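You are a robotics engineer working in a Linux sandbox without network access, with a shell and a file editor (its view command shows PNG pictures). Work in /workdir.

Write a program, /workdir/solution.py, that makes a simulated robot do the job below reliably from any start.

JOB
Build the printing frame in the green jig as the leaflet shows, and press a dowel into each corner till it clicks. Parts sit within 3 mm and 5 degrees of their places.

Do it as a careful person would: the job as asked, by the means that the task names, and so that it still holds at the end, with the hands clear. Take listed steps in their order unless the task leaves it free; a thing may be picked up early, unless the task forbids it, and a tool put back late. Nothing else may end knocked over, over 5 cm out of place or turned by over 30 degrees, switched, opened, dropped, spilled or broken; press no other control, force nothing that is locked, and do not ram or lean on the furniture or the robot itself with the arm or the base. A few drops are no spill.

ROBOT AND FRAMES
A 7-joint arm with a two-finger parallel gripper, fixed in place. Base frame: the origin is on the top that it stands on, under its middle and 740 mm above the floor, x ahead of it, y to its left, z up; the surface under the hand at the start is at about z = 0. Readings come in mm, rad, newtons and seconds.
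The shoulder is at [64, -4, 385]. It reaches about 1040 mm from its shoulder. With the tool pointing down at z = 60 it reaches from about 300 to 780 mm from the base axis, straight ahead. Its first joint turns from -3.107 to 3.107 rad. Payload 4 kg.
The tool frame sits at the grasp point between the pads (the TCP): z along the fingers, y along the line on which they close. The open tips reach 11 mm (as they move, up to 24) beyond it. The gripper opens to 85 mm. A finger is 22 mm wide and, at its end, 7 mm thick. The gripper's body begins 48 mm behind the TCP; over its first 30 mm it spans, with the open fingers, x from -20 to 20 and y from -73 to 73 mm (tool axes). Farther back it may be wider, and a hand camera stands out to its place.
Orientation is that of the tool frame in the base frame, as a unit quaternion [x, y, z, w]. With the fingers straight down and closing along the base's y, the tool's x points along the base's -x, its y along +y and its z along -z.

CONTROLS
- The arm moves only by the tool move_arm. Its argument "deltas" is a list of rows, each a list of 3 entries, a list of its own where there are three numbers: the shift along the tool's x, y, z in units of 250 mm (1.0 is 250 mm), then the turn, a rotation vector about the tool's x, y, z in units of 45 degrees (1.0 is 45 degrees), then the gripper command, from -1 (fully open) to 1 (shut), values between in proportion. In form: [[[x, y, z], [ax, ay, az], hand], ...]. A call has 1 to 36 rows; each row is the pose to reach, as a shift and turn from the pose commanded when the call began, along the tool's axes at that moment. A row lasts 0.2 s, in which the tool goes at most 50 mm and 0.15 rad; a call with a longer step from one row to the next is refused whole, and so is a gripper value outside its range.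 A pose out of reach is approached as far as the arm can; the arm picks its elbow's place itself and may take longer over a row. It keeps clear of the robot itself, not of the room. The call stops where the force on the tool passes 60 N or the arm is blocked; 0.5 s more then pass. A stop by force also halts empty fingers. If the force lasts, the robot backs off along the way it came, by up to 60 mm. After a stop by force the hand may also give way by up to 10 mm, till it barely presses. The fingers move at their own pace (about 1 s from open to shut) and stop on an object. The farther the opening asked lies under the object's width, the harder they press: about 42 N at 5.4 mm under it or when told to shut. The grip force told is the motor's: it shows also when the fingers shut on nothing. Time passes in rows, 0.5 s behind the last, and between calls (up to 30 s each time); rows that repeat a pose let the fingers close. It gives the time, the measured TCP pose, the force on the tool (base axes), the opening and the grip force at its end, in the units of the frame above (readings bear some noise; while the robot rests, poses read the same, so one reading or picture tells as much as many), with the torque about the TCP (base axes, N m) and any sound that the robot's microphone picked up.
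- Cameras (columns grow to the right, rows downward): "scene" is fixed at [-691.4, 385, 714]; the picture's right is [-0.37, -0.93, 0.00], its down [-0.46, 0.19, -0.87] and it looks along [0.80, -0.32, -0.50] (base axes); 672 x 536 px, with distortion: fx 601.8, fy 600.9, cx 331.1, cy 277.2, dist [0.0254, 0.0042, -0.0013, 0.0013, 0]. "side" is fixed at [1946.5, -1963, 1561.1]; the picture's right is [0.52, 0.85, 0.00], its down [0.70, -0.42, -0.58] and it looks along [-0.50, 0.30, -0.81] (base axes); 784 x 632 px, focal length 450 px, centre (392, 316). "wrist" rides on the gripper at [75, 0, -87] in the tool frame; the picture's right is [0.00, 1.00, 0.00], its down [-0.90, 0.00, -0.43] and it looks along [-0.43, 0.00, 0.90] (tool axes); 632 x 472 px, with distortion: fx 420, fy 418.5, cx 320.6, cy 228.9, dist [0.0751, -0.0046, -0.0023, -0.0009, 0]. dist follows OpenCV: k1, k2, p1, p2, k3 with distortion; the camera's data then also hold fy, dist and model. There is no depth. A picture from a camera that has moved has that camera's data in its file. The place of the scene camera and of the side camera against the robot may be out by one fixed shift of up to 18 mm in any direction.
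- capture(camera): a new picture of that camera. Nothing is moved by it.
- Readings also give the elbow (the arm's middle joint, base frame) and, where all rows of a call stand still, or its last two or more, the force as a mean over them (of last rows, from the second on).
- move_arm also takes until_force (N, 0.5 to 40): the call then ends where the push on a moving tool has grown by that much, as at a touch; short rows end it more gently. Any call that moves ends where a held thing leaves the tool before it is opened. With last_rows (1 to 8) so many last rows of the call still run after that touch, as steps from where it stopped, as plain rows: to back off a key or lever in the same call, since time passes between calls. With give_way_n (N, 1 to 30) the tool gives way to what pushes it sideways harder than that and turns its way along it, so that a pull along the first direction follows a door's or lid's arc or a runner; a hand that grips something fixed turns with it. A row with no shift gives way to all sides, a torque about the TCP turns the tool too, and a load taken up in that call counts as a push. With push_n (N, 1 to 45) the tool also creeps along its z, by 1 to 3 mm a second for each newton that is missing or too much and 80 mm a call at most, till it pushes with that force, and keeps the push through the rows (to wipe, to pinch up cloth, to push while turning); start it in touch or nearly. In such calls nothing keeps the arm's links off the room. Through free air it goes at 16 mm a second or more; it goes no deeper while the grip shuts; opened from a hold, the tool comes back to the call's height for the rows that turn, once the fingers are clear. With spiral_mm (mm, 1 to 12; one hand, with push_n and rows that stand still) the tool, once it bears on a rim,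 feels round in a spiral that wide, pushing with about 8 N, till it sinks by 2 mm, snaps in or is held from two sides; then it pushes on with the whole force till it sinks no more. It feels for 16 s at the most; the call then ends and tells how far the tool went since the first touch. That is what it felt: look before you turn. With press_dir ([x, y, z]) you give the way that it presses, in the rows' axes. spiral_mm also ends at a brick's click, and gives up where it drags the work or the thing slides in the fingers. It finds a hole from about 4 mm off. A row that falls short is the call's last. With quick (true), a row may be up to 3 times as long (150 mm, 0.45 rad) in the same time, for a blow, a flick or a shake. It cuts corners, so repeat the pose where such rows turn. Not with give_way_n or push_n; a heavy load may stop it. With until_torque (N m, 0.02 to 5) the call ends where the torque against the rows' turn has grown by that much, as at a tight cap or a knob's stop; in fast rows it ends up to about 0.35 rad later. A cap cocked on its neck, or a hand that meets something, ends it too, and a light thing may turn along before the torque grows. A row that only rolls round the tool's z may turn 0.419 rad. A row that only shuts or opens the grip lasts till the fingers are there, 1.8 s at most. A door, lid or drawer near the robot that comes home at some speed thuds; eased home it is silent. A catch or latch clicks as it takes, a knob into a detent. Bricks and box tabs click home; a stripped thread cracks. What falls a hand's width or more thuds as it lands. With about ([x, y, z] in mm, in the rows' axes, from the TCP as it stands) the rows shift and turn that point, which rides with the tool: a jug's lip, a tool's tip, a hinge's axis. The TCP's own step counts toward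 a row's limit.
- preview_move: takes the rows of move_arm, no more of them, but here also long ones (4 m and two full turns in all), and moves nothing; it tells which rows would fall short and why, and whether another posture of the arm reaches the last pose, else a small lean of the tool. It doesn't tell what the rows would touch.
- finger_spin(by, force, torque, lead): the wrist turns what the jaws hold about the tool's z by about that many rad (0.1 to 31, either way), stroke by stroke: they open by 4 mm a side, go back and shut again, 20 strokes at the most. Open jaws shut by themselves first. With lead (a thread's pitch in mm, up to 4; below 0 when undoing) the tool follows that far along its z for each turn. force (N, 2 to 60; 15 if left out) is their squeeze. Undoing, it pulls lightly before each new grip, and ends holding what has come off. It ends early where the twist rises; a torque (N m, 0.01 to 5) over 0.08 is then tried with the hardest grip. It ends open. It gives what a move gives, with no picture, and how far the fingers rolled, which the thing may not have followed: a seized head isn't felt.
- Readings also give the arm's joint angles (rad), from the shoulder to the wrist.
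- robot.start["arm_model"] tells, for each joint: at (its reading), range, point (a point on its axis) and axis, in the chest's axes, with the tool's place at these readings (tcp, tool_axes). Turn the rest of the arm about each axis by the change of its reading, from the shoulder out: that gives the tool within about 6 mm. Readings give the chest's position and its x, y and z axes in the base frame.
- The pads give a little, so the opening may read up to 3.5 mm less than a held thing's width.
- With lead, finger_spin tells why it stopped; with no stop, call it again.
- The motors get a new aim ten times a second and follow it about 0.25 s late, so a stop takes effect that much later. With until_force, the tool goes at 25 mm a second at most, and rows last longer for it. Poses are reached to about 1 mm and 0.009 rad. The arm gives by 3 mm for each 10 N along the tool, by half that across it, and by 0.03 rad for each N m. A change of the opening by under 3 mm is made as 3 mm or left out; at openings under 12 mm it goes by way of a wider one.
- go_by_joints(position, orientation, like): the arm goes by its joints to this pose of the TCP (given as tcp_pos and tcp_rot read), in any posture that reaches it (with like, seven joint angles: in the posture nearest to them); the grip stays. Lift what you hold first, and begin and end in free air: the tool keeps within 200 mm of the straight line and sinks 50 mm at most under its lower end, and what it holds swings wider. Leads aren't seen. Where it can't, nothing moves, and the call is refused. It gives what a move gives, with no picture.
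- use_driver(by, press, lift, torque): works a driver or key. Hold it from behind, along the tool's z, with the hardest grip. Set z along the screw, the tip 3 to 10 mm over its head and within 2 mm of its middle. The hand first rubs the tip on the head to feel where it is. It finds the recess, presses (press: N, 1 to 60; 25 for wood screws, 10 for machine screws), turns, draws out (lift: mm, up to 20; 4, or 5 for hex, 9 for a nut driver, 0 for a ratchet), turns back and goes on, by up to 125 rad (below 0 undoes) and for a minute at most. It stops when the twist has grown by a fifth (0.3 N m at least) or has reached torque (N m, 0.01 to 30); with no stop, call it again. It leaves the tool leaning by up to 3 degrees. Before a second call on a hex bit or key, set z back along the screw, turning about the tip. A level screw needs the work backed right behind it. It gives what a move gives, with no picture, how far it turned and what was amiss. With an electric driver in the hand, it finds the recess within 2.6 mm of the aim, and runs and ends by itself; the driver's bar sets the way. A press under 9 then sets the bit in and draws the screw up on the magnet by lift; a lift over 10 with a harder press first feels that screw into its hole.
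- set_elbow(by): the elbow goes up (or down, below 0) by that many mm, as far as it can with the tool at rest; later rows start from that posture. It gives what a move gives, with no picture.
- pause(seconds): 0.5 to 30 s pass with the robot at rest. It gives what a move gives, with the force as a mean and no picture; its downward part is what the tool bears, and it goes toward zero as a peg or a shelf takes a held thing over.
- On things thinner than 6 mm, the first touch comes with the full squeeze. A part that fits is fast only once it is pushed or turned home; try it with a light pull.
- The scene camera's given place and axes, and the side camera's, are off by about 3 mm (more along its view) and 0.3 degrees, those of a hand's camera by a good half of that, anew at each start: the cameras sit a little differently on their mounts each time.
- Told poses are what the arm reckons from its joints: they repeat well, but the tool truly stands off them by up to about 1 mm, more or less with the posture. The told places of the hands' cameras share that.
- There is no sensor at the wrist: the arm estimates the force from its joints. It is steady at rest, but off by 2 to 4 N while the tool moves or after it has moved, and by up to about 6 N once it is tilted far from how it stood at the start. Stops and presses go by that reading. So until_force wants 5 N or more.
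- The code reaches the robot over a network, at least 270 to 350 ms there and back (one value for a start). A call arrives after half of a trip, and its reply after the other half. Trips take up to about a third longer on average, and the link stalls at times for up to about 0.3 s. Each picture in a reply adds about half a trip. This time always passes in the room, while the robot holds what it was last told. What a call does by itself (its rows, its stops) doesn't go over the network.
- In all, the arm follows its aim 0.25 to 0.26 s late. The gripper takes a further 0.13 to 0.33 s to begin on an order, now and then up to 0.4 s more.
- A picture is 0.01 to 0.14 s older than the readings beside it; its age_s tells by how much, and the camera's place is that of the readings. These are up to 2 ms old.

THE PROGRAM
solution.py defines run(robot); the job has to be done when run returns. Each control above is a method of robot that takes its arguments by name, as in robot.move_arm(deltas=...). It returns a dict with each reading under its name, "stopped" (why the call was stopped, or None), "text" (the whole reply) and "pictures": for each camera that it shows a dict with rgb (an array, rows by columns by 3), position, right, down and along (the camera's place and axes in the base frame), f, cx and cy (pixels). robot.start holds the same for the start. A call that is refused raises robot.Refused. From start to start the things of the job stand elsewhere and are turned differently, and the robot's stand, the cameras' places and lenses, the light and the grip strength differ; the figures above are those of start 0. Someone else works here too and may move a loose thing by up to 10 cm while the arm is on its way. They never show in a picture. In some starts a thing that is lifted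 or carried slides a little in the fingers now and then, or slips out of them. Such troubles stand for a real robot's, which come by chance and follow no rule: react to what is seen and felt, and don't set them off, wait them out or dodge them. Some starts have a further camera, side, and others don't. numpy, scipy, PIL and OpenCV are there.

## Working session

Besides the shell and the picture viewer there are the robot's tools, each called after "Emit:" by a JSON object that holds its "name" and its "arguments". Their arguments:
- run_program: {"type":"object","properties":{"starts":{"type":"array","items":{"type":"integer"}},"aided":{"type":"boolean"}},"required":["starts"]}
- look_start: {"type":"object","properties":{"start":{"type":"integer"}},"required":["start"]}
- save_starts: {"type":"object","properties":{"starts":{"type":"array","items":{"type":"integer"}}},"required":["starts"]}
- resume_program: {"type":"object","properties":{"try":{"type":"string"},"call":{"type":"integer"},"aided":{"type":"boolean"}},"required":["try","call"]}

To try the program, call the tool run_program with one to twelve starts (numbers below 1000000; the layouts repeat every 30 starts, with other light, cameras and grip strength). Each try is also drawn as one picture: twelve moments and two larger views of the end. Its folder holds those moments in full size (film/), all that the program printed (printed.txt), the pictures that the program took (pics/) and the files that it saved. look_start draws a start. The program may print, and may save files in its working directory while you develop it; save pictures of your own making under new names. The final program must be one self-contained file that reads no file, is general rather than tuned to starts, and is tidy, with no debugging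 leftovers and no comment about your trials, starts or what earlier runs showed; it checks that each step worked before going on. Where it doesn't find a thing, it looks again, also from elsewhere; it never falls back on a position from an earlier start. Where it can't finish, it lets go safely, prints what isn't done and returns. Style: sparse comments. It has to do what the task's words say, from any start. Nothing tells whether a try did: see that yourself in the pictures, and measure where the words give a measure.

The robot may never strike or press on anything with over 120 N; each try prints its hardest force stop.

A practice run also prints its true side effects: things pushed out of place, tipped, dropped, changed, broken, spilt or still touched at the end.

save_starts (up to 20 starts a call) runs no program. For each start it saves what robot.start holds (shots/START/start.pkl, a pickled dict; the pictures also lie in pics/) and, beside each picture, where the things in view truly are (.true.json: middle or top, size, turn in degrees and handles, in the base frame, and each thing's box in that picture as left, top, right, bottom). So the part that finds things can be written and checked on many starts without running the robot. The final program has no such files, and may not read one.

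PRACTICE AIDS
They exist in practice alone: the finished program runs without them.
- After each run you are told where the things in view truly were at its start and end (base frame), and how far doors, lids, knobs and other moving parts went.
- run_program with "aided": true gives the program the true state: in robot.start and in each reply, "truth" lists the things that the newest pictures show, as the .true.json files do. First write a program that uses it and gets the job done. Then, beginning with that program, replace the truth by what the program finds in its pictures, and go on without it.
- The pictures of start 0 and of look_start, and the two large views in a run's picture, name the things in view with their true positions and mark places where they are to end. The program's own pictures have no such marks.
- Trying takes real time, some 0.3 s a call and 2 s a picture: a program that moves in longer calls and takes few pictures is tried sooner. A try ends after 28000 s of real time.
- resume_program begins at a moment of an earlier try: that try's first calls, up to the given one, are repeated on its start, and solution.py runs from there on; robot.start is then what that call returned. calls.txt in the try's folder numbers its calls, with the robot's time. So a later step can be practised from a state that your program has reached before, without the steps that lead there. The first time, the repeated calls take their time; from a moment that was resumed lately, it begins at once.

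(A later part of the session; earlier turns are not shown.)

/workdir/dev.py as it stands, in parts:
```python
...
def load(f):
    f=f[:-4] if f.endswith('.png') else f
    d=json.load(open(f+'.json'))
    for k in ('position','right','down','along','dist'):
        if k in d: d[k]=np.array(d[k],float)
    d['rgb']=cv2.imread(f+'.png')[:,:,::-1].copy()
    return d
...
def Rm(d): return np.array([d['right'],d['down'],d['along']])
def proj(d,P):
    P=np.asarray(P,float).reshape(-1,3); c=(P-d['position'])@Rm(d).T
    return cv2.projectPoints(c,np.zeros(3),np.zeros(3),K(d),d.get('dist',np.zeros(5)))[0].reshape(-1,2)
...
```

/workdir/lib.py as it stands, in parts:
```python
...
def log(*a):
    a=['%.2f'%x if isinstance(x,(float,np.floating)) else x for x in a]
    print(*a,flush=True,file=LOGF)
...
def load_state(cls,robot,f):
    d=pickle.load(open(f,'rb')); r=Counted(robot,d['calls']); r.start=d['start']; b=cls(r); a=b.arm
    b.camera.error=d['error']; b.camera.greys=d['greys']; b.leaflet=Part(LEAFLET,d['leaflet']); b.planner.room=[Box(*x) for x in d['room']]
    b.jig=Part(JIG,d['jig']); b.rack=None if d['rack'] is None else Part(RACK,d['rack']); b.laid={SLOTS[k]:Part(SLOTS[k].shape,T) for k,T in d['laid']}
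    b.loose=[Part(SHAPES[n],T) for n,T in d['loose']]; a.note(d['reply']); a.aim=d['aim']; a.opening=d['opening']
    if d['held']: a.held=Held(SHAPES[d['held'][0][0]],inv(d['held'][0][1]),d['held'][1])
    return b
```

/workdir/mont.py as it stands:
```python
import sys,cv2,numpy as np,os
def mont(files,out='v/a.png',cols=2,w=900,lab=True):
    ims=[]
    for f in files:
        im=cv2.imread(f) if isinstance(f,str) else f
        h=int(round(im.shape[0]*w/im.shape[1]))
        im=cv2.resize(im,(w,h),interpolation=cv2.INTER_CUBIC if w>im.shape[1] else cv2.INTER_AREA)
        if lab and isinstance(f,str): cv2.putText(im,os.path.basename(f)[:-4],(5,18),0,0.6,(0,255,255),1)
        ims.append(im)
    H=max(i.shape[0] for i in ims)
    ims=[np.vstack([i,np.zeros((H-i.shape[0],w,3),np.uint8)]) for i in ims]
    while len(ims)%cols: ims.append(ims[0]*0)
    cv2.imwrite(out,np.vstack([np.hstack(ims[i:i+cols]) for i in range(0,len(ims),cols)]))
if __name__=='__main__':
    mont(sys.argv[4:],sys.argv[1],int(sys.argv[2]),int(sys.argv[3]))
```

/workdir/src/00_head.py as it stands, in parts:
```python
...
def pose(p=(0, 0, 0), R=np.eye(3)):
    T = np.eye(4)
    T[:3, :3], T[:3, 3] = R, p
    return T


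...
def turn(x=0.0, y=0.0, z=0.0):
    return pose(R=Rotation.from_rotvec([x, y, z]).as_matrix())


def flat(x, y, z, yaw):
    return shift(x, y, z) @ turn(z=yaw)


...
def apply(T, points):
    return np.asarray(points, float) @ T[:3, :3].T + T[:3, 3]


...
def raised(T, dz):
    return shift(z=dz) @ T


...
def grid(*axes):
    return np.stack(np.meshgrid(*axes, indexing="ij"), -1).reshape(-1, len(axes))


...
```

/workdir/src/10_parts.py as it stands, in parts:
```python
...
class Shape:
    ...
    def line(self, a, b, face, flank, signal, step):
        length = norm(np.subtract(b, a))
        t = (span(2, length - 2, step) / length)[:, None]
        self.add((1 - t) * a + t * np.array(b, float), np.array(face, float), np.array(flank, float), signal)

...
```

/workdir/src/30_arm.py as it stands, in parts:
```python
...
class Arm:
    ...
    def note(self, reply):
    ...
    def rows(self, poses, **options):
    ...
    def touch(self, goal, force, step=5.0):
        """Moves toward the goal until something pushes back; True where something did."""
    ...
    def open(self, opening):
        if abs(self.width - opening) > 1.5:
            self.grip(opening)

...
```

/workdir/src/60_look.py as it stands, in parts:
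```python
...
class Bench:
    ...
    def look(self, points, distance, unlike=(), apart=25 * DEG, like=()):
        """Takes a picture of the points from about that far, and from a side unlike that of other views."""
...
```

View /workdir/v/a.png

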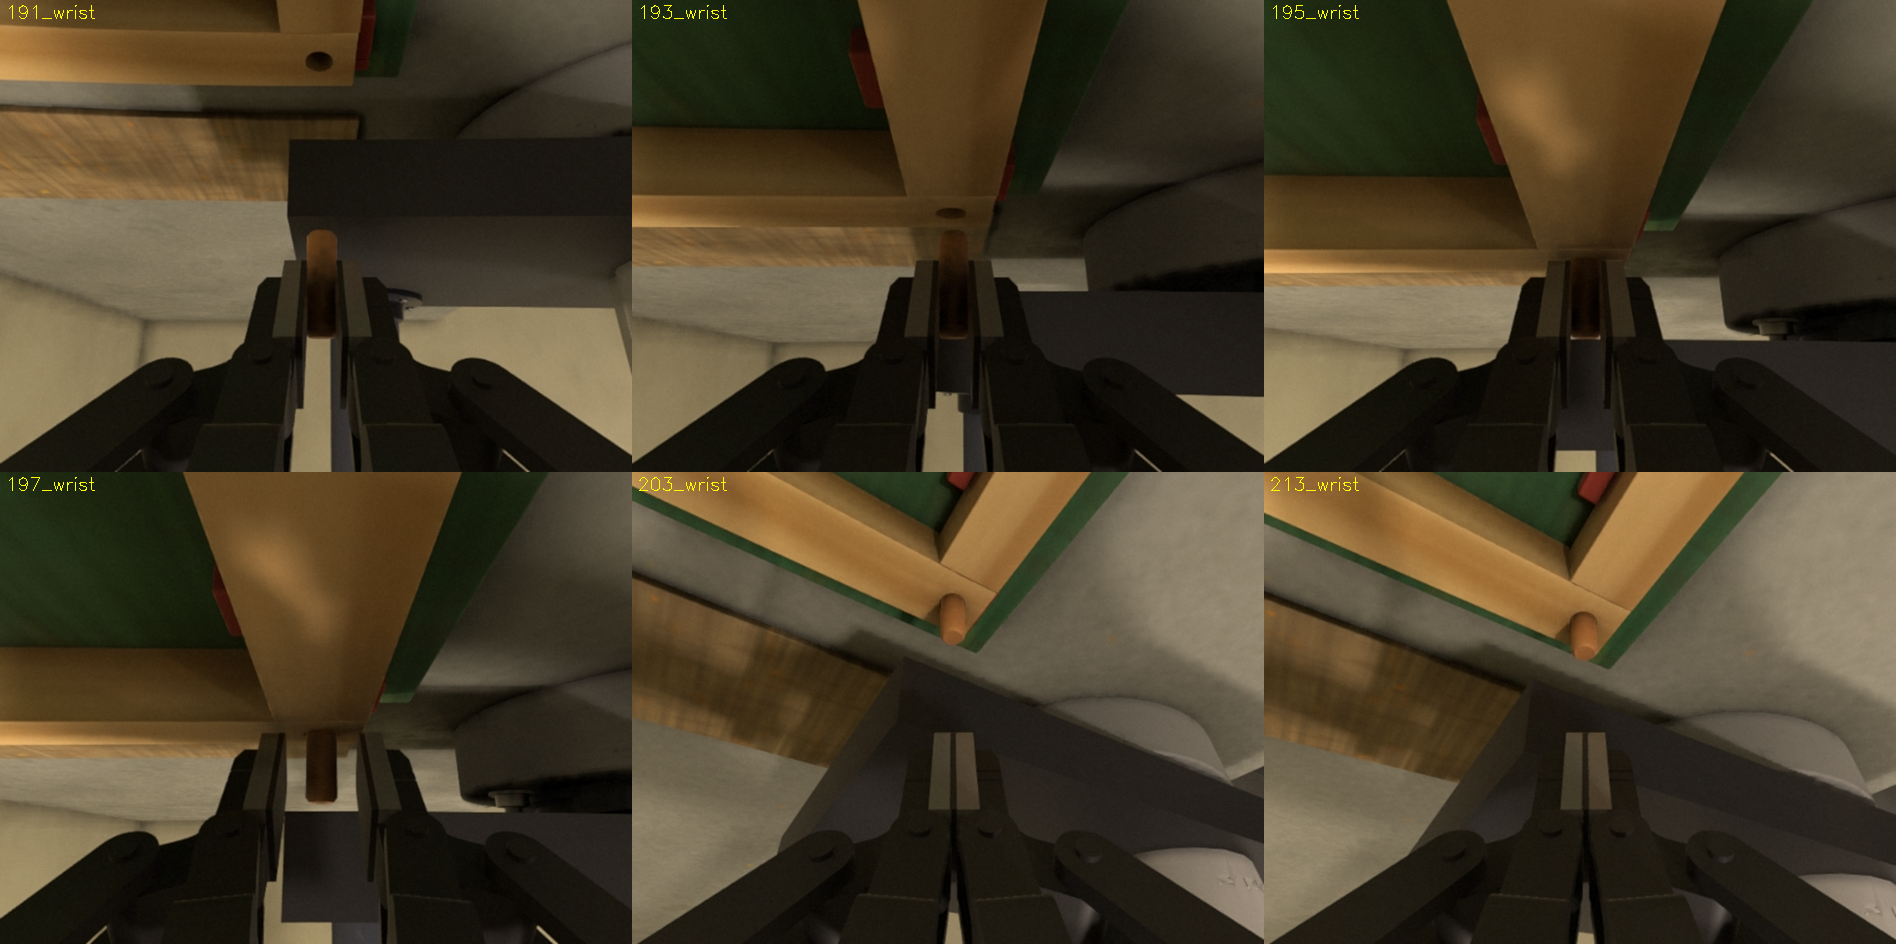

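```bash
cd /workdir && ls v | head -50; ls runs | tr '\n' ' '; cat exp_common.py | head -40
```

```text
a.png
b.png
scene0.png
scene1.png
scene2.png
wrist0.png
wrist1.png
wrist2.png
003_start9 004_start0 005_start16 006_start28 007_start16 008_start1 008_start7 009_start0 009_start1 009_start2 009_start3 009_start4 009_start5 009_start6 009_start7 009_start8 009_start9 010_start0 010_start1 010_start12 010_start18 010_start6 010_start7 011_start0 011_start1 012_start1 013_start0 013_start1 013_start12 013_start18 014_start1 014_start12 014_start18 exec(open('/workdir/src/00_head.py').read()); exec(open('/workdir/src/20_kin.py').read())
import time
np.set_printoptions(precision=2,suppress=True,linewidth=200)
class A:
    def __init__(s,robot):
        s.r=robot; s.k=Kinematics(robot.start); s.note(robot.start); s.cmd=s.T.copy(); s.g=-1
    def note(s,r):
        s.last=r; s.T=pose(r['tcp_pos'],Rotation.from_quat(r['tcp_rot']).as_matrix()); s.q=np.array(r['joint angles'])
    def rep(s,tag,T):
        r=s.last
        print(tag,'t',r['clock'],T[:3,3],'err',s.T[:3,3]-T[:3,3],np.degrees(rotvec(s.T@inv(T))),'F',r['wrist_force'],'M',r['moment'],'w',r['width'],r['grasp_force'],(r['stopped'] or '')[:200],{k:v for k,v in r.items() if k not in ('stopped','text','clock','tcp_pos','tcp_rot','wrist_force','moment','width','grasp_force','joint angles','elbow','chest position','chest axes','truth','pictures',"joints allow a turn about the tool's z of")})
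    def rows(s,Ts):
        out=[]
        for T in Ts:
            D=inv(s.cmd)@T; out.append([list(D[:3,3]/250),list(rotvec(D)/(np.pi/4)),s.g])
        return out
    def go(s,T,step=40,hold=0,**kw):
        D=inv(s.cmd)@T
        n=int(max(1,np.ceil(norm(D[:3,3])/step),np.ceil(norm(rotvec(D))/0.13)))
        s.path([blend(s.cmd,T,i/n) for i in range(1,n+1)]+[T]*hold,**kw)
    def path(s,Ts,**kw):
        T=Ts[-1]
        s.note(s.r.move_arm(deltas=s.rows(Ts),**kw)); s.rep('go',T)
        s.cmd=T.copy() if not (s.last['stopped'] or 'push_n' in kw) else pose(s.T[:3,3],T[:3,:3])
    def joint(s,T):
        Q=s.k.postures(T); c=np.abs(Q-s.q).sum(1)*0.3+np.abs(Q[:,2])+3*np.maximum(0,.4-s.k.slack(Q))+3*np.maximum(0,.4-abs(Q[:,5])); q=Q[c.argmin()]
        t=time.time();c0=s.last['clock'];q0=s.q
        s.note(s.r.go_by_joints(position=list(T[:3,3]),orientation=list(Rotation.from_matrix(T[:3,:3]).as_quat()),like=list(q)))
        s.rep('joint',T); print('   q',q,'dq',s.q-q,'maxstep %.2f'%abs(q-q0).max(),'dt %.1f'%(s.last['clock']-c0)); s.cmd=T.copy()
    def shot(s,c='wrist'):
        r=s.r.capture(camera=c); return r
    def grip(s,w):
        s.g=float(np.clip(1-2*w/85.,-1,1)); s.go(s.cmd)
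    def truth(s,name):
        for t in s.shot('scene')['truth']:
            if name in t['name']: print('    ',t['name'],t['centre'],t['yaw'],t['tilt'])
```

View /workdir/start0/pics/000_scene.png

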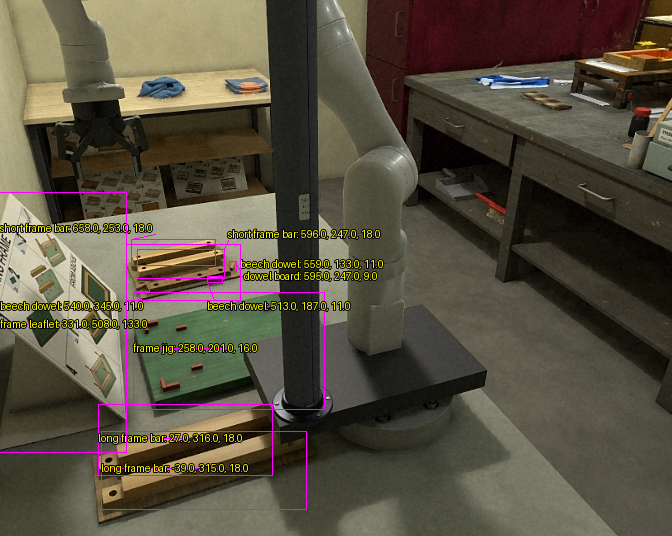

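```bash
cd /workdir && cat > t9.py <<'E'
exec(open('lib.py').read())
import dev,sys
L=globals()
th=json.load(open('truth.json'))
best=[]
for R in sorted(glob.glob('runs/0*_start*'))+sorted(glob.glob('shots/*')):
    s=R.split('start')[-1].split('/')[-1]
    lf=[t for t in th[str(int(s)%30)] if 'leaflet' in t['name']]
    if not lf: continue
    lf=lf[0]
    T=flat(*lf['centre'][:2],136,lf['yaw']*DEG)@turn(x=LEAFLET_SLOPE)
    for f in glob.glob(R+'/pics/*.json'):
        if 'true' in f: continue
        d=json.load(open(f)); 
        if 'position' not in d: continue
        for k in ('position','right','down','along','dist'):
            if k in d: d[k]=np.array(d[k],float)
        P=apply(T,grid([-150,0,150],[-100,100],[0]))
        c=(P-d['position'])@dev.Rm(d).T
        if c[:,2].min()<50: continue
        uv=c[:,:2]/c[:,2:]*d['f']+[d['cx'],d['cy']]
        if uv.min()<0 or uv[:,0].max()>2*d['cx'] or uv[:,1].max()>(300 if 'wrist' in f else 2*d['cy']): continue
        area=cv2.contourArea(cv2.convexHull(np.float32(uv)))
        if (d['position']-T[:3,3])@T[:3,2]>0: best.append((area,f,T))
best.sort(key=lambda b:-b[0]); ims=[]
for a,f,T in best[:2]:
    print(a,f); d=dev.load(f[:-5])
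    X,Y=np.meshgrid(np.arange(-230,230,.5),-np.arange(-170,170,.5))
    P=apply(T,np.dstack([X,Y,0*X]).reshape(-1,3)); q=dev.proj(d,P).reshape(X.shape+(2,)).astype(np.float32)
    ims.append(cv2.remap(d['rgb'],q[...,0],q[...,1],cv2.INTER_CUBIC)[...,::-1])
cv2.imwrite('v/a.png',np.hstack(ims))
E
python3 t9.py; ls pics | head
```

```text
10200.95358569389 shots/17/pics/000_side.json
8338.491676259364 runs/009_start6/pics/000_scene.json
```

View /workdir/v/a.png

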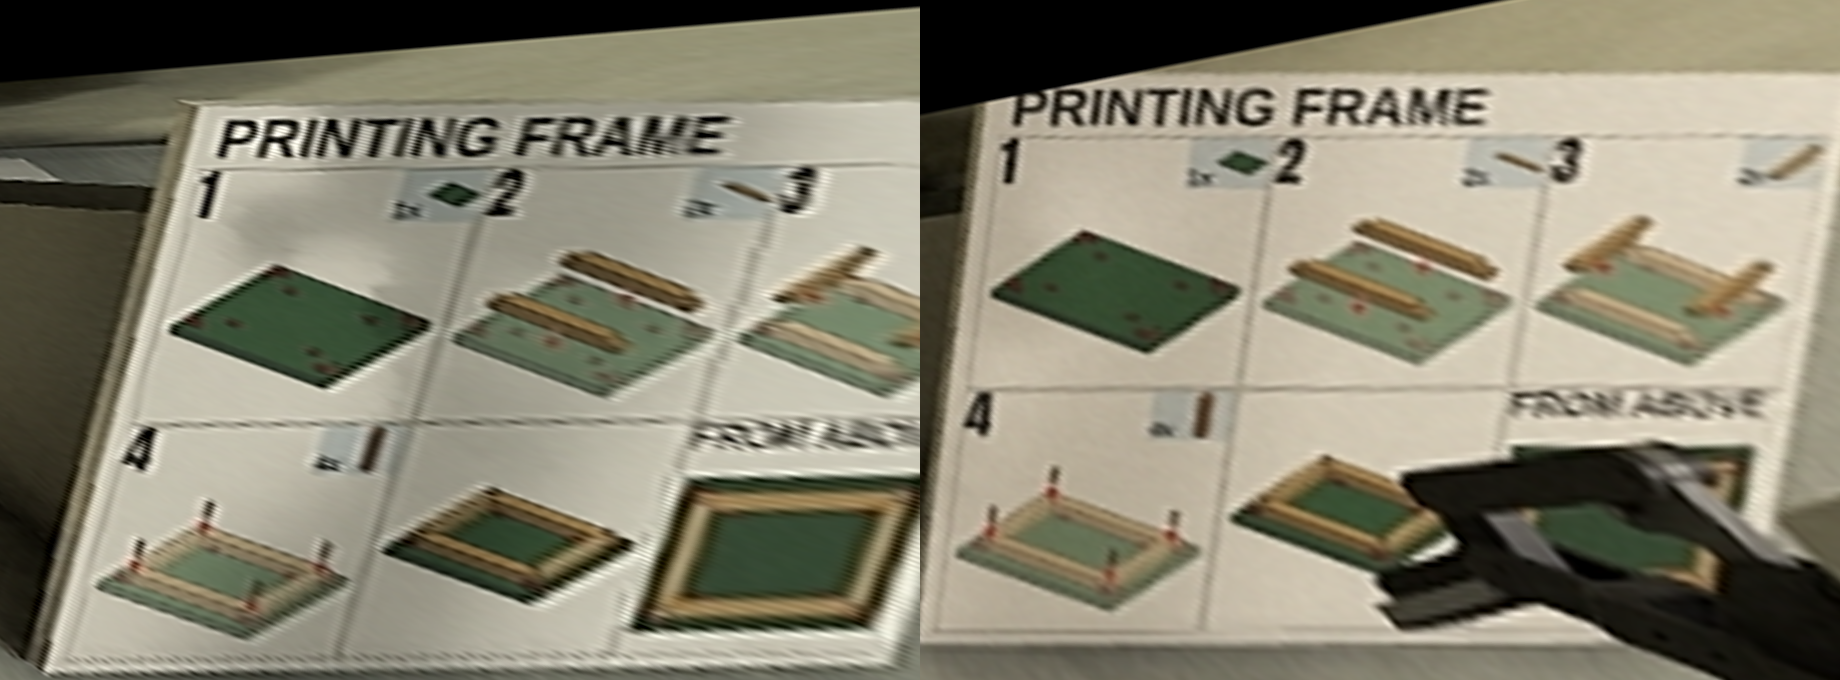

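```bash
cd /workdir && cp solution.py main_full.py && cat >> lib.py <<'E'
def resumed(cls,robot,f,calls=None,opening=None):
    now=robot.start; b=load_state(cls,robot,f)
    if calls: b.robot.calls=calls; b.arm.note(now); b.arm.aim=b.arm.T.copy(); b.arm.opening=b.arm.width if opening is None else opening
    return b
def truth(b,name='',cam='scene'):
    r=b.robot.capture(camera=cam)
    for t in r.get('truth',[]):
        if name in t['name']: log('    TRUE',t['name'],t['centre'],t['yaw'],t['tilt'],t.get('foot_top_z'))
E
cat > solution.py <<'E'
exec(open('/workdir/lib.py').read())
def run(robot):
    global LOGF
    LOGF=open('log.txt','w')
    b=resumed(Dowels,robot,'/workdir/runs/014_start18/state_bars.pkl',177,0); a=b.arm
    T0=a.aim.copy(); down=(-a.aim[2,:3]).tolist()
    truth(b,'dowel','wrist')
    a.line(pose((149,208.5,100),T0[:3,:3]))
    a.touch(pose((149,208.5,80),T0[:3,:3]),8,3)
    base=a.aim.copy()
    for d in (3,6,9,12,15,18,21,24):
        ok=a.rows([raised(base,-d+2),raised(base,-d+1),raised(base,-d),raised(base,-d),raised(base,-d)])
        log('d',d,[l for l in a.reply['text'].splitlines() if not l.startswith(('clock','tcp','wrist','width','grasp','joint','elbow','chest'))])
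        if not ok or a.T[2,3]<82: break
    a.line(T0)
    truth(b,'dowel','wrist'); truth(b,'jig','wrist')
    b.look(apply(b.leaflet.T,grid([-170,20],[-120,-30],[0])),260)
E
```

```text
(no output)
```

Emit:
{"name": "resume_program", "arguments": {"try": "014_start18", "call": 177, "aided": true}}

```text
start 18: the program ran to its end; ended at 356 s after 15 calls; force stops 0; side effects: none; picture: runs/015_start18/film.png
truly, at the start (base frame, mm): frame jig middle [275.0, 290.0, 16.0], turned 0.0 degrees; long frame bar middle [-72.0, 425.0, 18.0], turned 94.0 degrees; short frame bar middle [577.0, 296.0, 18.0], turned 90.0 degrees; long frame bar middle [13.0, 339.0, 18.0], turned 89.0 degrees; short frame bar middle [635.0, 184.0, 18.0], turned -86.0 degrees; beech dowel middle [489.0, 274.0, 11.0], turned -14.0 degrees; beech dowel middle [478.0, 168.0, 5.0], turned -13.0 degrees; beech dowel middle [471.0, 214.0, 5.0], turned -178.0 degrees; beech dowel middle [458.0, 410.0, 5.0], turned -12.0 degrees; dowel board middle [576.0, 296.0, 9.0], turned 0.0 degrees; frame leaflet middle [387.0, 576.0, 133.0], turned -2.0 degrees
truly, at the end (base frame, mm): frame jig middle [275.0, 290.0, 16.0], turned 0.0 degrees; long frame bar middle [274.0, 376.0, 33.0], turned 0.0 degrees; short frame bar middle [139.0, 289.0, 33.0], turned 90.0 degrees; long frame bar middle [274.0, 203.0, 33.0], turned 0.0 degrees; short frame bar middle [411.0, 290.0, 33.0], turned -90.0 degrees; beech dowel middle [489.0, 274.0, 11.0], turned -13.0 degrees; beech dowel middle [139.0, 203.0, 40.0], turned 9.0 degrees; beech dowel middle [471.0, 214.0, 5.0], turned -178.0 degrees; beech dowel middle [458.0, 410.0, 5.0], turned -11.0 degrees; frame leaflet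 middle [387.0, 576.0, 133.0], turned -2.0 degrees; dowel board middle [576.0, 296.0, 9.0], turned 0.0 degrees; long bar board middle [-20.0, 340.0, 3.0], turned -1.0 degrees
truly, parts that move: brown mailer right front ear turns from 90 (shut) to 0 (open) degrees: -0 at the start, -0 to -0 on the way, -0 at the end; brown mailer right back ear turns from 90 (shut) to 0 (open) degrees: 0 at the start, 0 to 0 on the way, 0 at the end; brown mailer right outer wall turns from 90 (shut) to 0 (open) degrees: -0 at the start, -0 to -0 on the way, -0 at the end; brown mailer right lid wing turns from 90 (shut) to 0 (open) degrees: 0 at the start, 0 to 0 on the way, 0 at the end; brown mailer right inner wall turns from 90 (shut) to 0 (open) degrees: 0 at the start, 0 to 0 on the way, 0 at the end
```

```bash
cd /workdir; cut -c1-260 runs/015_start18/log.txt; ls runs/015_start18/pics | tail
```

```text
   . 0.00 [487.5 242.3 264.9] [ 0.  0. -1.] F [0. 0. 0.] w 85.20  {'arm_model': {'at': [0.25272, 0.60545, -0.41783, 1.55474, 0.27122, 1.03742, 2.39826], 'range': [[-3.05433, 3.05433], [-2.19911, 2.19911], [-3.05433, 3.05433], [0.03491, 2.53073], [-3.05433, 3.0
   . 258.90 [275.2 325.2 330. ] [-0.    0.02 -1.  ] F [-1.3  0.3  1.3] w 84.80  
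   . 332.50 [146.5 207.2 131.7] [-0.35 -0.2  -0.91] F [-0.3  0.4  0.9] w 0.00  {'taken': '', 'arm_model': {'at': [0.25272, 0.60545, -0.41783, 1.55474, 0.27122, 1.03742, 2.39826], 'range': [[-3.05433, 3.05433], [-2.19911, 2.19911], [-3.05433, 3.05433], [0.03491
    TRUE beech dowel [489.0, 274.0, 11.0] -13.00 90 [5.0, 17.0]
    TRUE beech dowel [138.0, 203.0, 46.0] 9.00 1 [29.0, 63.0]
    TRUE beech dowel [471.0, 214.0, 5.0] -178.00 90 [-2.0, 12.0]
    TRUE beech dowel [458.0, 410.0, 5.0] -11.00 90 [-2.0, 12.0]
    TRUE dowel board [576.0, 296.0, 9.0] 0.00 0 [0.0, 18.0]
   . 334.30 [148.8 209.2  99.6] [-0.36 -0.2  -0.91] F [ 0.2 -0.3  2.7] w 0.00  
   . 336.70 [149.1 209.1  84.9] [-0.35 -0.2  -0.91] F [0.7 0.2 3.4] w 0.00 stopped in row 7: the force on the tool changed by as much as was aske {'stopped in row 7': "the force on the tool changed by as much as was asked; the commanded pose now lies on the ro
   . 338.10 [149.5 209.1  84.8] [-0.35 -0.2  -0.91] F [1.1 0.4 3.5] w 0.00 stopped in row 2: the force on the tool changed by as much as was aske {'stopped in row 2': "the force on the tool changed by as much as was asked; the commanded pose now lies on the ro
   . 339.90 [149.5 208.9  84.5] [-0.36 -0.2  -0.91] F [ 1.9  0.6 10.9] w 0.00  
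d 3 ['mean force: [1.87, 0.57, 10.86]', 'moment: [-0.02, 0.28, -0.02]']
   . 341.70 [150.2 209.3  84.3] [-0.35 -0.2  -0.91] F [ 3.2  1.6 18.3] w 0.00  
d 6 ['mean force: [2.79, 1.7, 19.13]', 'moment: [-0.11, 0.21, 0.0]']
   . 343.60 [150.5 210.4  83.5] [-0.35 -0.2  -0.91] F [ 3.5  2.4 24.8] w 0.00  
d 9 ['mean force: [3.46, 2.31, 24.78]', 'moment: [-0.17, 0.16, 0.08]']
   . 345.40 [150.9 211.2  83. ] [-0.36 -0.2  -0.91] F [ 3.8  3.8 30.9] w 0.00  
d 12 ['mean force: [3.72, 3.93, 30.99]', 'moment: [-0.2, 0.17, 0.1]']
   . 347.20 [150.3 210.4  78.3] [-0.36 -0.2  -0.91] F [ 3.3  1.6 29.7] w 0.00  {'heard': 'snap'}
d 15 ['mean force: [3.21, 1.9, 28.89]', 'moment: [0.04, 0.24, 0.06]', 'heard: snap']
   . 348.60 [146.7 207.  131.9] [-0.35 -0.2  -0.91] F [-0.4  0.8  0.2] w 0.00  
    TRUE beech dowel [489.0, 274.0, 11.0] -13.00 90 [5.0, 17.0]
    TRUE beech dowel [139.0, 203.0, 40.0] 9.00 1 [23.0, 57.0]
    TRUE beech dowel [471.0, 214.0, 5.0] -178.00 90 [-2.0, 12.0]
    TRUE beech dowel [458.0, 410.0, 5.0] -11.00 90 [-2.0, 12.0]
    TRUE dowel board [576.0, 296.0, 9.0] 0.00 0 [0.0, 18.0]
    TRUE frame jig [275.0, 290.0, 16.0] 0.00 0 [0.0, 31.0]
   . 351.80 [146.7 207.  131.8] [-0.35 -0.2  -0.91] F [-0.1  0.2  1.3] w 85.20  
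   . 355.40 [292.8 487.1 236.6] [ 0.1   0.26 -0.96] F [-1.1 -1.   0.5] w 85.20  
VIEW 1 [292.67 486.75 236.16] axis [ 0.1   0.26 -0.96] w 85.20
214_wrist.json
214_wrist.png
215_wrist.json
215_wrist.png
226_wrist.json
226_wrist.png
227_wrist.json
227_wrist.png
230_wrist.json
230_wrist.png
```

```bash
cd /workdir && python3 mont.py v/a.png 2 900 runs/015_start18/pics/{230,226}_wrist.png
```

```text
(no output)
```

View /workdir/v/a.png

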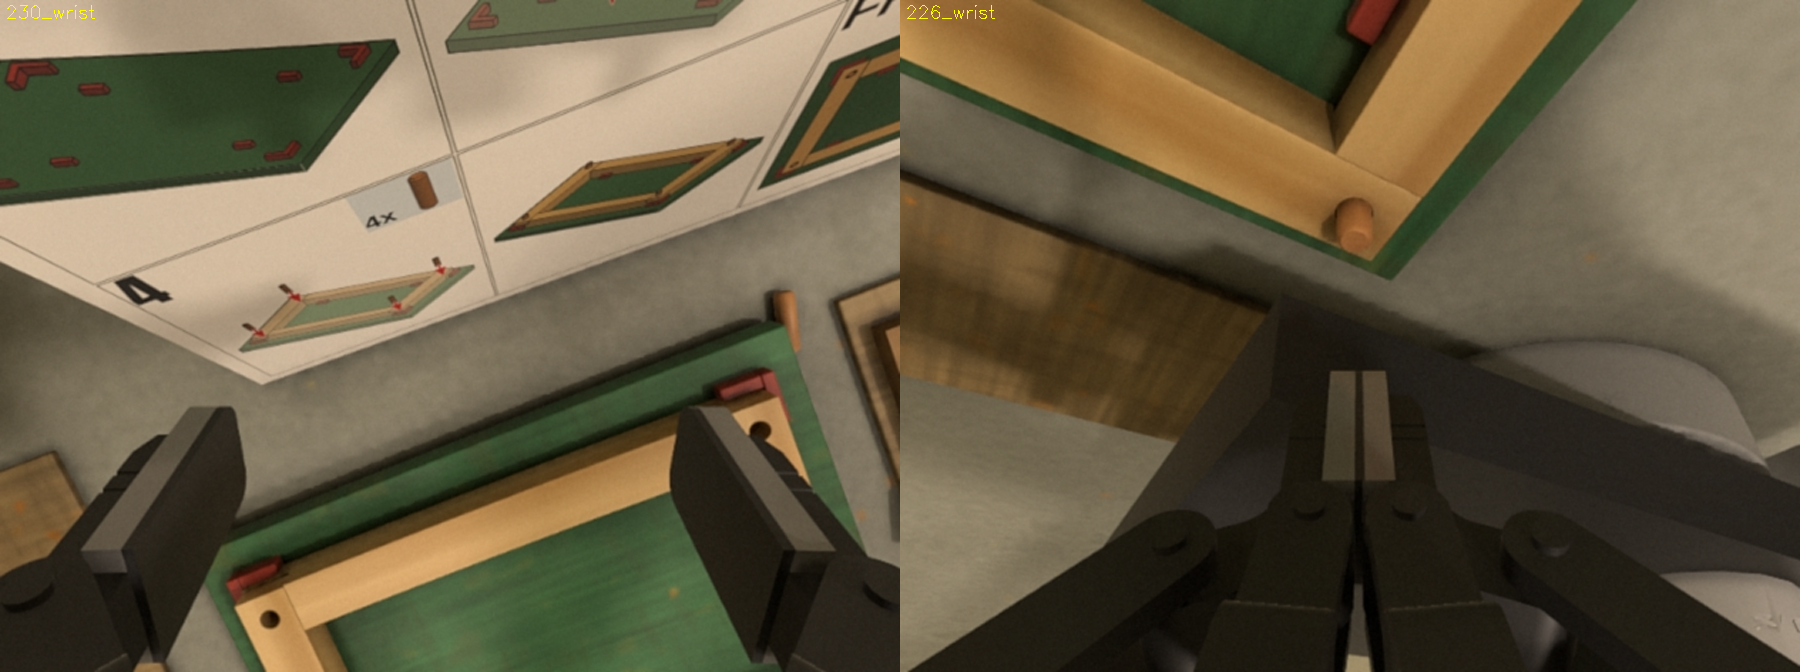

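```bash
cd /workdir && F=$(ls runs/014_start1/pics/*wrist.png | sort -t/ -k4 -n | tail -8 | head -7); echo $F; python3 mont.py v/a.png 4 474 $F
```

```text
runs/014_start1/pics/112_wrist.png runs/014_start1/pics/116_wrist.png runs/014_start1/pics/118_wrist.png runs/014_start1/pics/120_wrist.png runs/014_start1/pics/125_wrist.png runs/014_start1/pics/128_wrist.png runs/014_start1/pics/132_wrist.png
```

View /workdir/v/a.png

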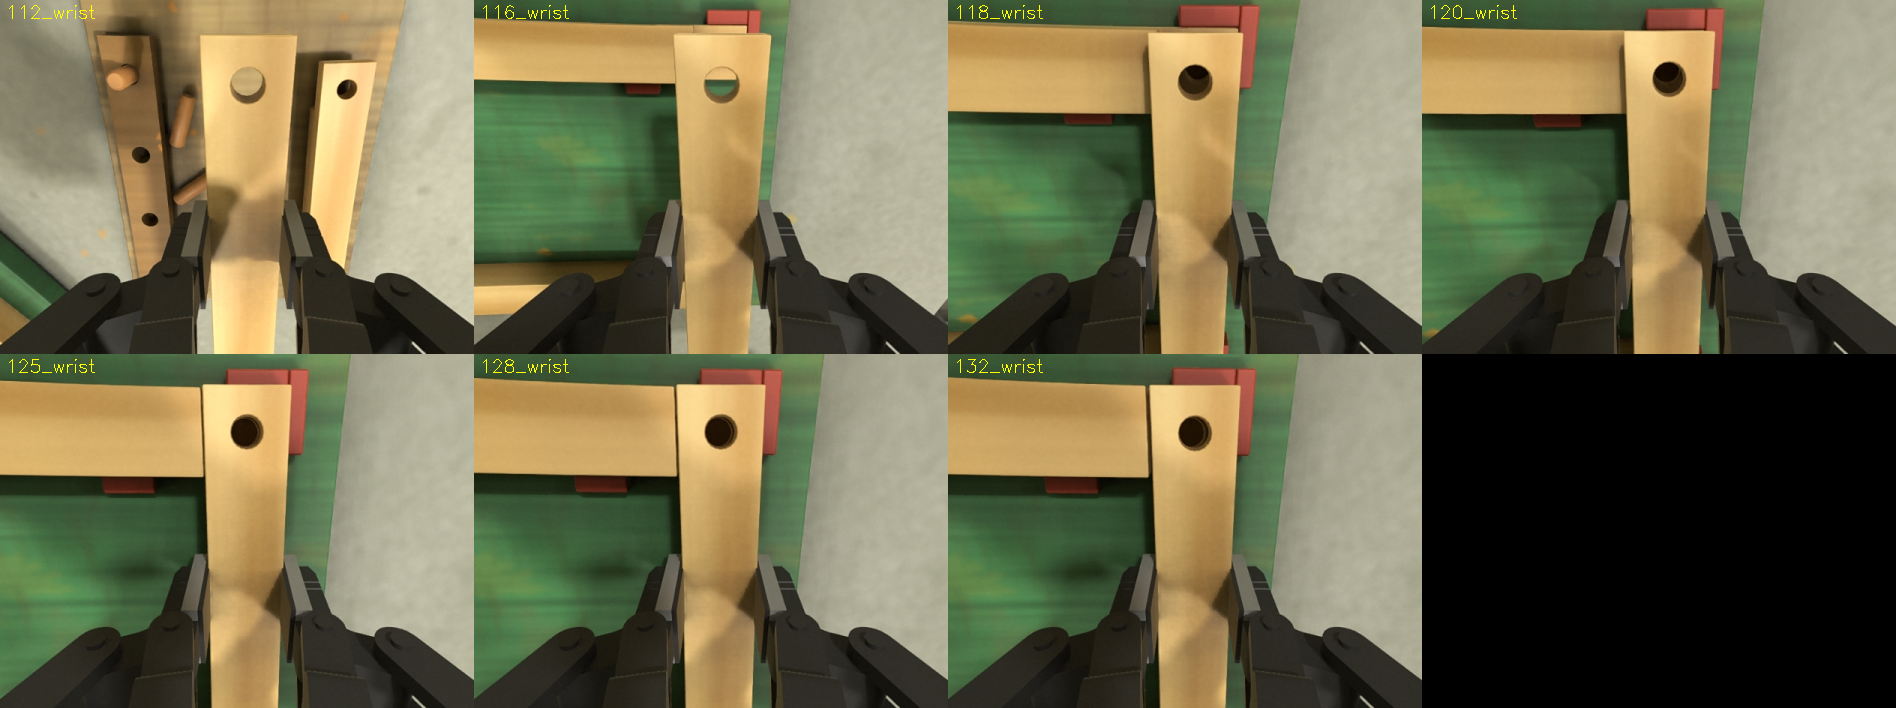

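```bash
cd /workdir && cat t8.py | head -60; cat lay.py | head -30; grep -n "VIEW\|loose\|rack" runs/014_start12/log.txt | cut -c1-120
```

```text
import sys
exec(open('lib.py').read()); from dev import *
R='runs/013_start18'; cam,V=run_views(R,globals(),None,True)
v=V[9]; T=flat(13,339,18,89*DEG); f=Fit(LONG,T,[v],BAR_LOOSE,STAND); print(f.share,f.T[:3,3])
for a in blots([v],around((0,380),330),30,woodness,STAND,2500): print(a); print(np.array(bar_places(LONG,[v],a,STAND,30)))
cv2.imwrite('v/a.png',draw(v,[(LONG,f)],globals(),1.6))
import json,cv2,numpy as np
T=json.load(open('truth.json'))
ims=[]
for s in range(30):
    im=np.full((400,380,3),255,np.uint8)
    def P(p): return (int((p[0]+250)*0.33),int((800-p[1])*0.33))
    def rect(c,sz,yaw,col,th=1):
        a=np.radians(yaw);u=np.array([np.cos(a),np.sin(a)]);v=np.array([-u[1],u[0]])
        pts=np.array([P(np.array(c[:2])+i*u*sz[0]/2+j*v*sz[1]/2) for i,j in((1,1),(1,-1),(-1,-1),(-1,1))])
        cv2.polylines(im,[pts],True,col,th,cv2.LINE_AA)
    rect((17,46),(210,344),0,(0,0,0)); cv2.circle(im,P((-59,169)),9,(0,0,0),-1); cv2.circle(im,P((60,0)),int(243*.33),(200,200,200)); cv2.circle(im,P((60,0)),int(730*.33),(200,200,200))
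    for t in T[str(s)]:
        n=t['name'];col={'frame jig':(0,150,0),'beech dowel':(0,0,255),'frame leaflet':(200,100,0)}.get(n,(0,120,200))
        if n=='beech dowel': rect(t['centre'],(10,34 if t['tilt']>40 else 10),t['yaw'],col,2)
        else: rect(t['centre'],t['size'],t['yaw'],col)
    cv2.putText(im,str(s),(5,20),0,.7,(0,0,0),2); ims.append(im)
cv2.imwrite('v/a.png',np.vstack([np.hstack(ims[i:i+5]) for i in range(0,15,5)]))
cv2.imwrite('v/b.png',np.vstack([np.hstack(ims[i:i+5]) for i in range(15,30,5)]))
5:VIEW 1 [-77.94 429.86 485.48] axis [-0.48 -0.2  -0.86] w 85.20
7:VIEW 2 [145.34 451.39 515.4 ] axis [-0.26  0.11 -0.96] w 85.20
9:VIEW 3 [412.37 289.35 515.67] axis [-0.1   0.26 -0.96] w 85.20
11:VIEW 4 [512.15  -3.55 515.75] axis [ 0.11  0.26 -0.96] w 85.20
13:VIEW 5 [ 401.84 -289.52  515.5 ] axis [ 0.26  0.1  -0.96] w 85.20
19:VIEW 6 [326.04 192.74 366.17] axis [ 0.01  0.28 -0.96] w 85.20
22:VIEW 7 [189.78 304.8  231.94] axis [ 0.53 -0.34 -0.77] w 85.20
25:VIEW 8 [460.25 175.05 231.94] axis [-0.53  0.35 -0.78] w 85.20
27:rack [[  1.    51.   353.     0.  ]
29:rack [[  2.46 613.   281.     6.21]
32:VIEW 9 [154.49 310.5  231.16] axis [-0.52 -0.   -0.85] w 85.20
131:loose long bar [ 16.08 305.86  18.2 ] [94.66 -0.02 -0.04]
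132:loose long bar [ 81.85 311.17  18.6 ] [94.66  0.02 -0.02]
133:loose long bar [ 87.09 302.57  43.84] [95.01  1.99  6.8 ]
135:VIEW 10 [563.49 174.44 230.53] axis [ 0.2   0.48 -0.85] w 85.20
136:rack fit (np.float64(0.9924812030075187), array([548.86, 287.87,   0.06]))
204:loose long bar [ 16.08 305.86  18.2 ] [94.66 -0.02 -0.04]
205:loose long bar [ 81.85 311.17  18.6 ] [94.66  0.02 -0.02]
206:loose long bar [ 87.09 302.57  43.84] [95.01  1.99  6.8 ]
207:loose short bar [614.68 283.51  18.78] [86.26  0.19 -0.09]
208:loose short bar [676.79 279.63  18.22] [86.42 -0.32  0.08]
209:loose dowel [549.29 184.08  11.  ] [ -17.77   89.98 -179.82]
210:loose dowel [653.25 157.97   9.07] [90.04 75.98 -2.93]
211:loose dowel [582.71 325.85  11.  ] [-49.71  89.98 179.08]
212:loose dowel [506.44 357.41   5.  ] [ -93.09   89.98 -179.38]
```

```bash
cd /workdir && python3 lay.py && python3 -c "
import cv2,numpy as np
a=cv2.imread('v/a.png');b=cv2.imread('v/b.png')
t=[im[r*400:r*400+400,c*380:c*380+380] for im in (a,b) for r in range(3) for c in range(5)]
t=[cv2.resize(x[:370,:380],(300,292),interpolation=cv2.INTER_AREA) for x in t]
cv2.imwrite('v/a.png',np.vstack([np.hstack(t[i:i+6]) for i in range(0,30,6)]))"
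```

```text
(no output)
```

View /workdir/v/a.png

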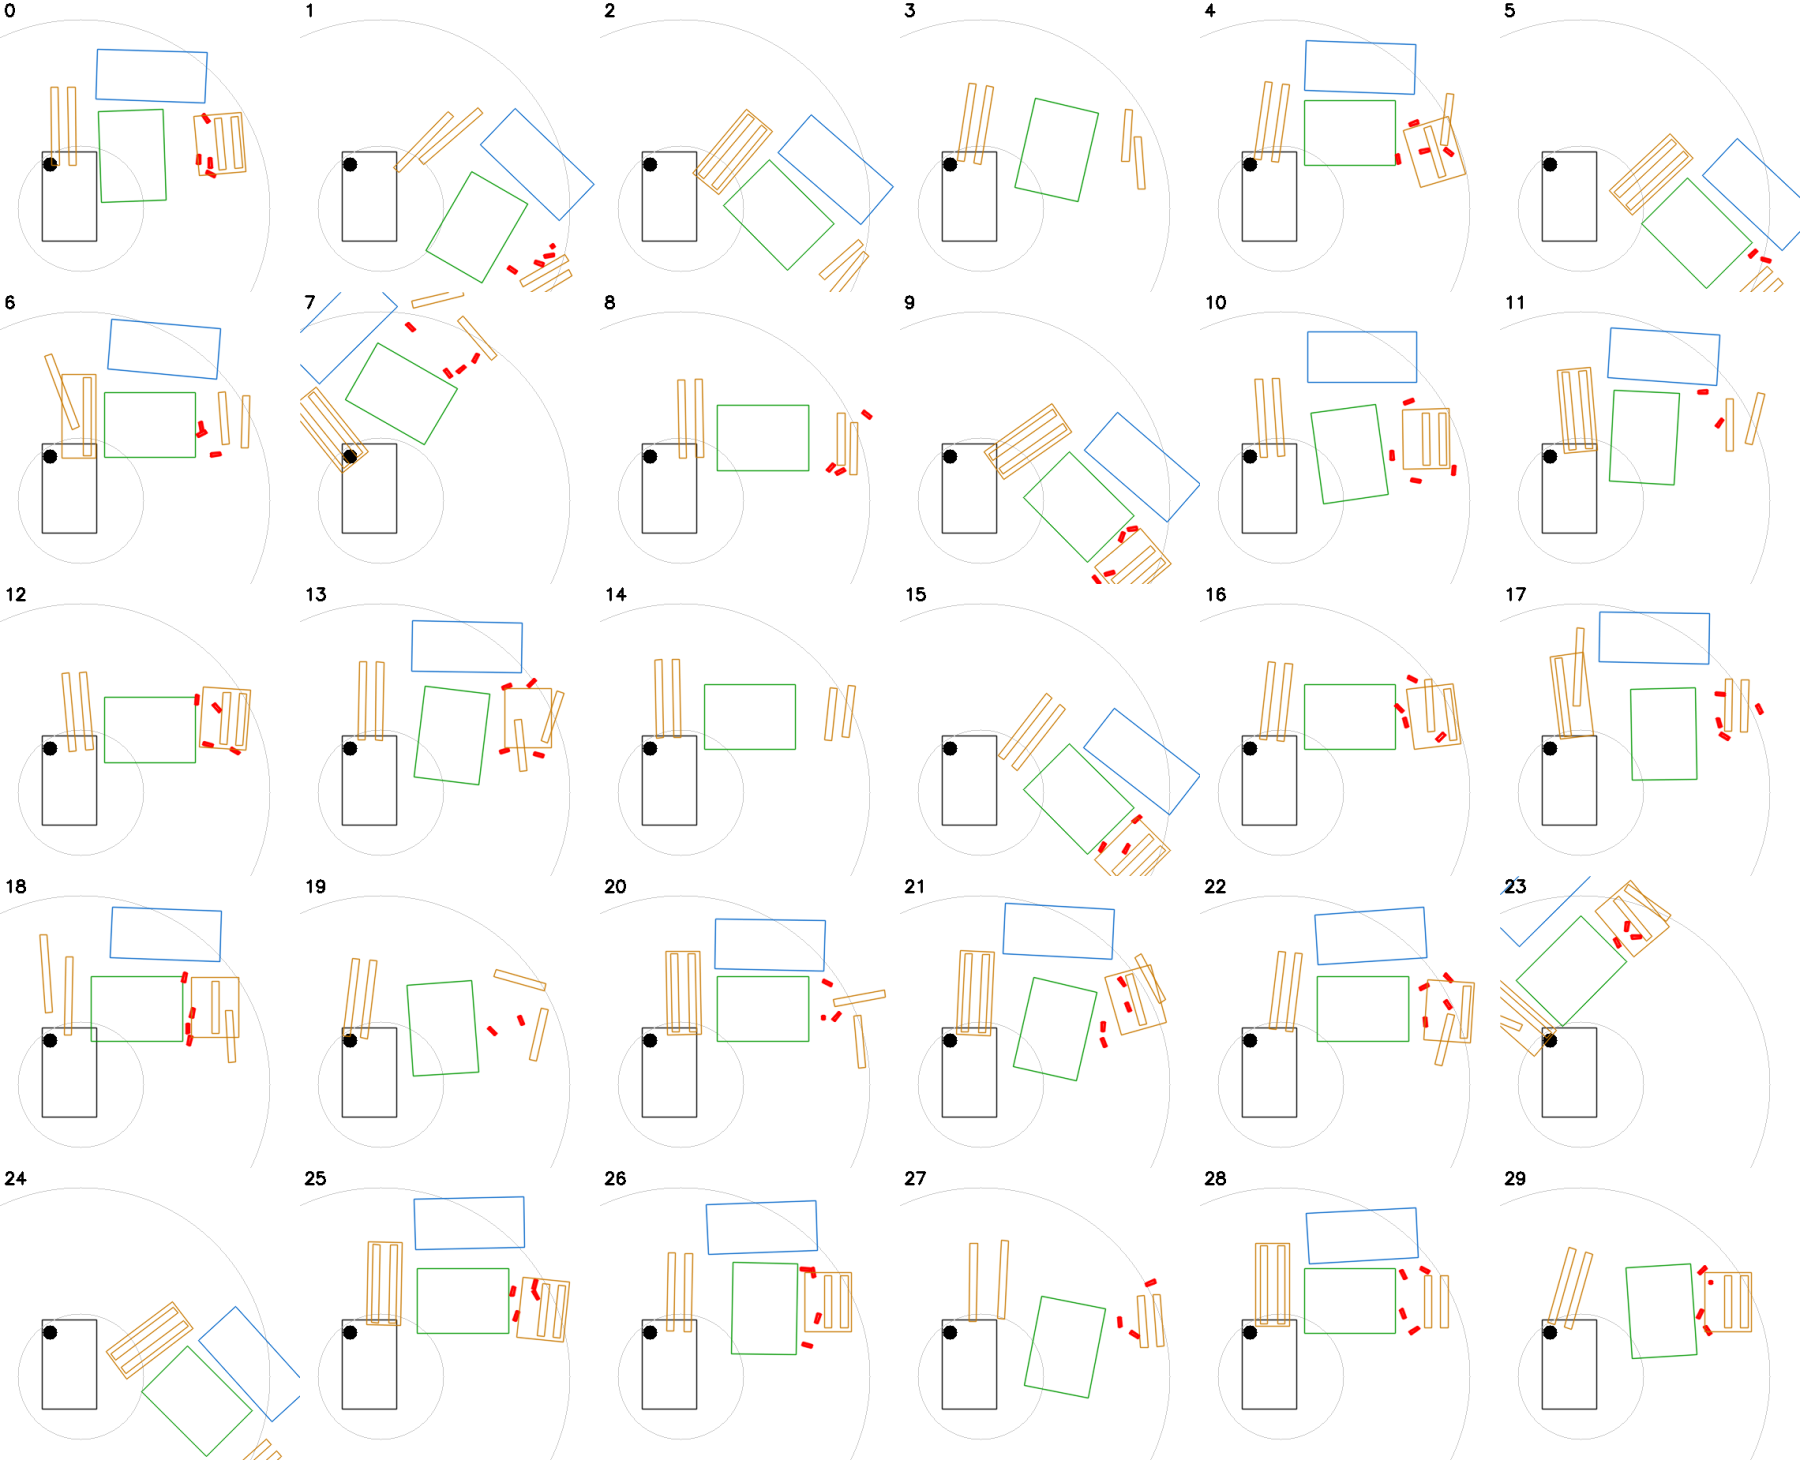

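```bash
cd /workdir && cat runs/*/log.txt runs/*/printed.txt | grep -o "{'stopped[^}]*}" | sed -e 's/row [0-9]*/row N/' | cut -c1-330 | sort | uniq -c | sort -rn | head; cat runs/*/log.txt | grep -o "'heard': '[^']*'" | sort | uniq -c; grep -v "sift\|VIEW" runs/013_start0/log.txt | tail -6 | cut -c1-200; grep -A22 "===== short bar \[-136" runs/014_start18/log.txt | grep "   \." | cut -c1-80 | tail -12
```

```text
     32 {'stopped in row N': "the force on the tool changed by as much as was asked; the commanded pose now lies on the row's line, as far along as the tool got"}
      2 {'stopped in row N': 'the held thing left the tool; the commanded pose is now the measured one'}
      1 {'stopped': None, 'text': 'would fall short: row N (row 3: joint 4 at its end (1 is at the shoulder); short by 632.0 mm and 0.0 rad; no clear posture reaches the last pose from here)', 'would fall short': 'row 3 (row 3: joint 4 at its end (1 is at the shoulder); short by 632.0 mm and 0.0 rad; no clear posture reaches the last po
      1 'heard': 'snap'
   . 161.80 [599.2 213.9 121.1] [-0.02  0.21 -0.98] F [-0.9  0.4 -1. ] w 46.40  
hover fit 1.00 [596.36 247.01  18.56] [0.34 0.37 0.74] [0.09 0.13 0.17 0.69 0.08 0.02]
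   . 163.80 [600.1 214.4  72.7] [-0.03  0.21 -0.98] F [ 1.6 -0.2 -1.5] w 46.40  
   . 166.10 [599.  214.   40.9] [-0.02  0.21 -0.98] F [ 1.8 -1.1 -0.8] w 46.40  
   . 167.80 [599.3 214.1  41.4] [-0.02  0.21 -0.98] F [ 1.7 -0.8 -0.3] w 27.90  
   . 169.20 [599.4 214.1  72.4] [-0.02  0.21 -0.98] F [ 1.5 -0.8 -0.4] w 0.00 stopped in row 4: the held thing left the tool; the commanded pose is  {'stopped in row 4': 'the held thing left the tool;
   . 162.40 [275.1 327.  330.4] [-0.    0.02 -1.  ] F [ 0.3 -0.6  0.3] w 46.50  
   . 165.40 [577.4 324.9 118.2] [-0.01  0.   -1.  ] F [-1.8 -0.9  2.3] w 46.50  
   . 167.50 [577.8 324.5  71.6] [-0.01 -0.   -1.  ] F [-0.3 -1.5  2.2] w 46.50  
   . 169.80 [576.9 324.9  39.4] [-0.01 -0.   -1.  ] F [-2.6 -0.3  1.7] w 46.50  
   . 171.50 [577.1 324.6  39.7] [-0.01 -0.   -1.  ] F [-1.9 -0.3  1.9] w 28.00  
   . 173.80 [577.9 325.2 120. ] [-0.01 -0.   -1.  ] F [-1.2 -0.9 -0.3] w 28.00  
   . 179.40 [337.2 389.2 127.7] [-0.03 -0.1  -0.99] F [-0.7  0.9 -0.1] w 28.00  
   . 182.90 [109.4 369.3 134.7] [-0.   -0.01 -1.  ] F [-0.1  0.4  2.2] w 28.00  
   . 186.00 [138.9 317.6  71.3] [-0.   -0.01 -1.  ] F [-2.4  0.4  0.8] w 28.00  
   . 187.70 [139.7 318.2  71.2] [-0.  0. -1.] F [-1.4  0.7  0.6] w 28.00  
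```

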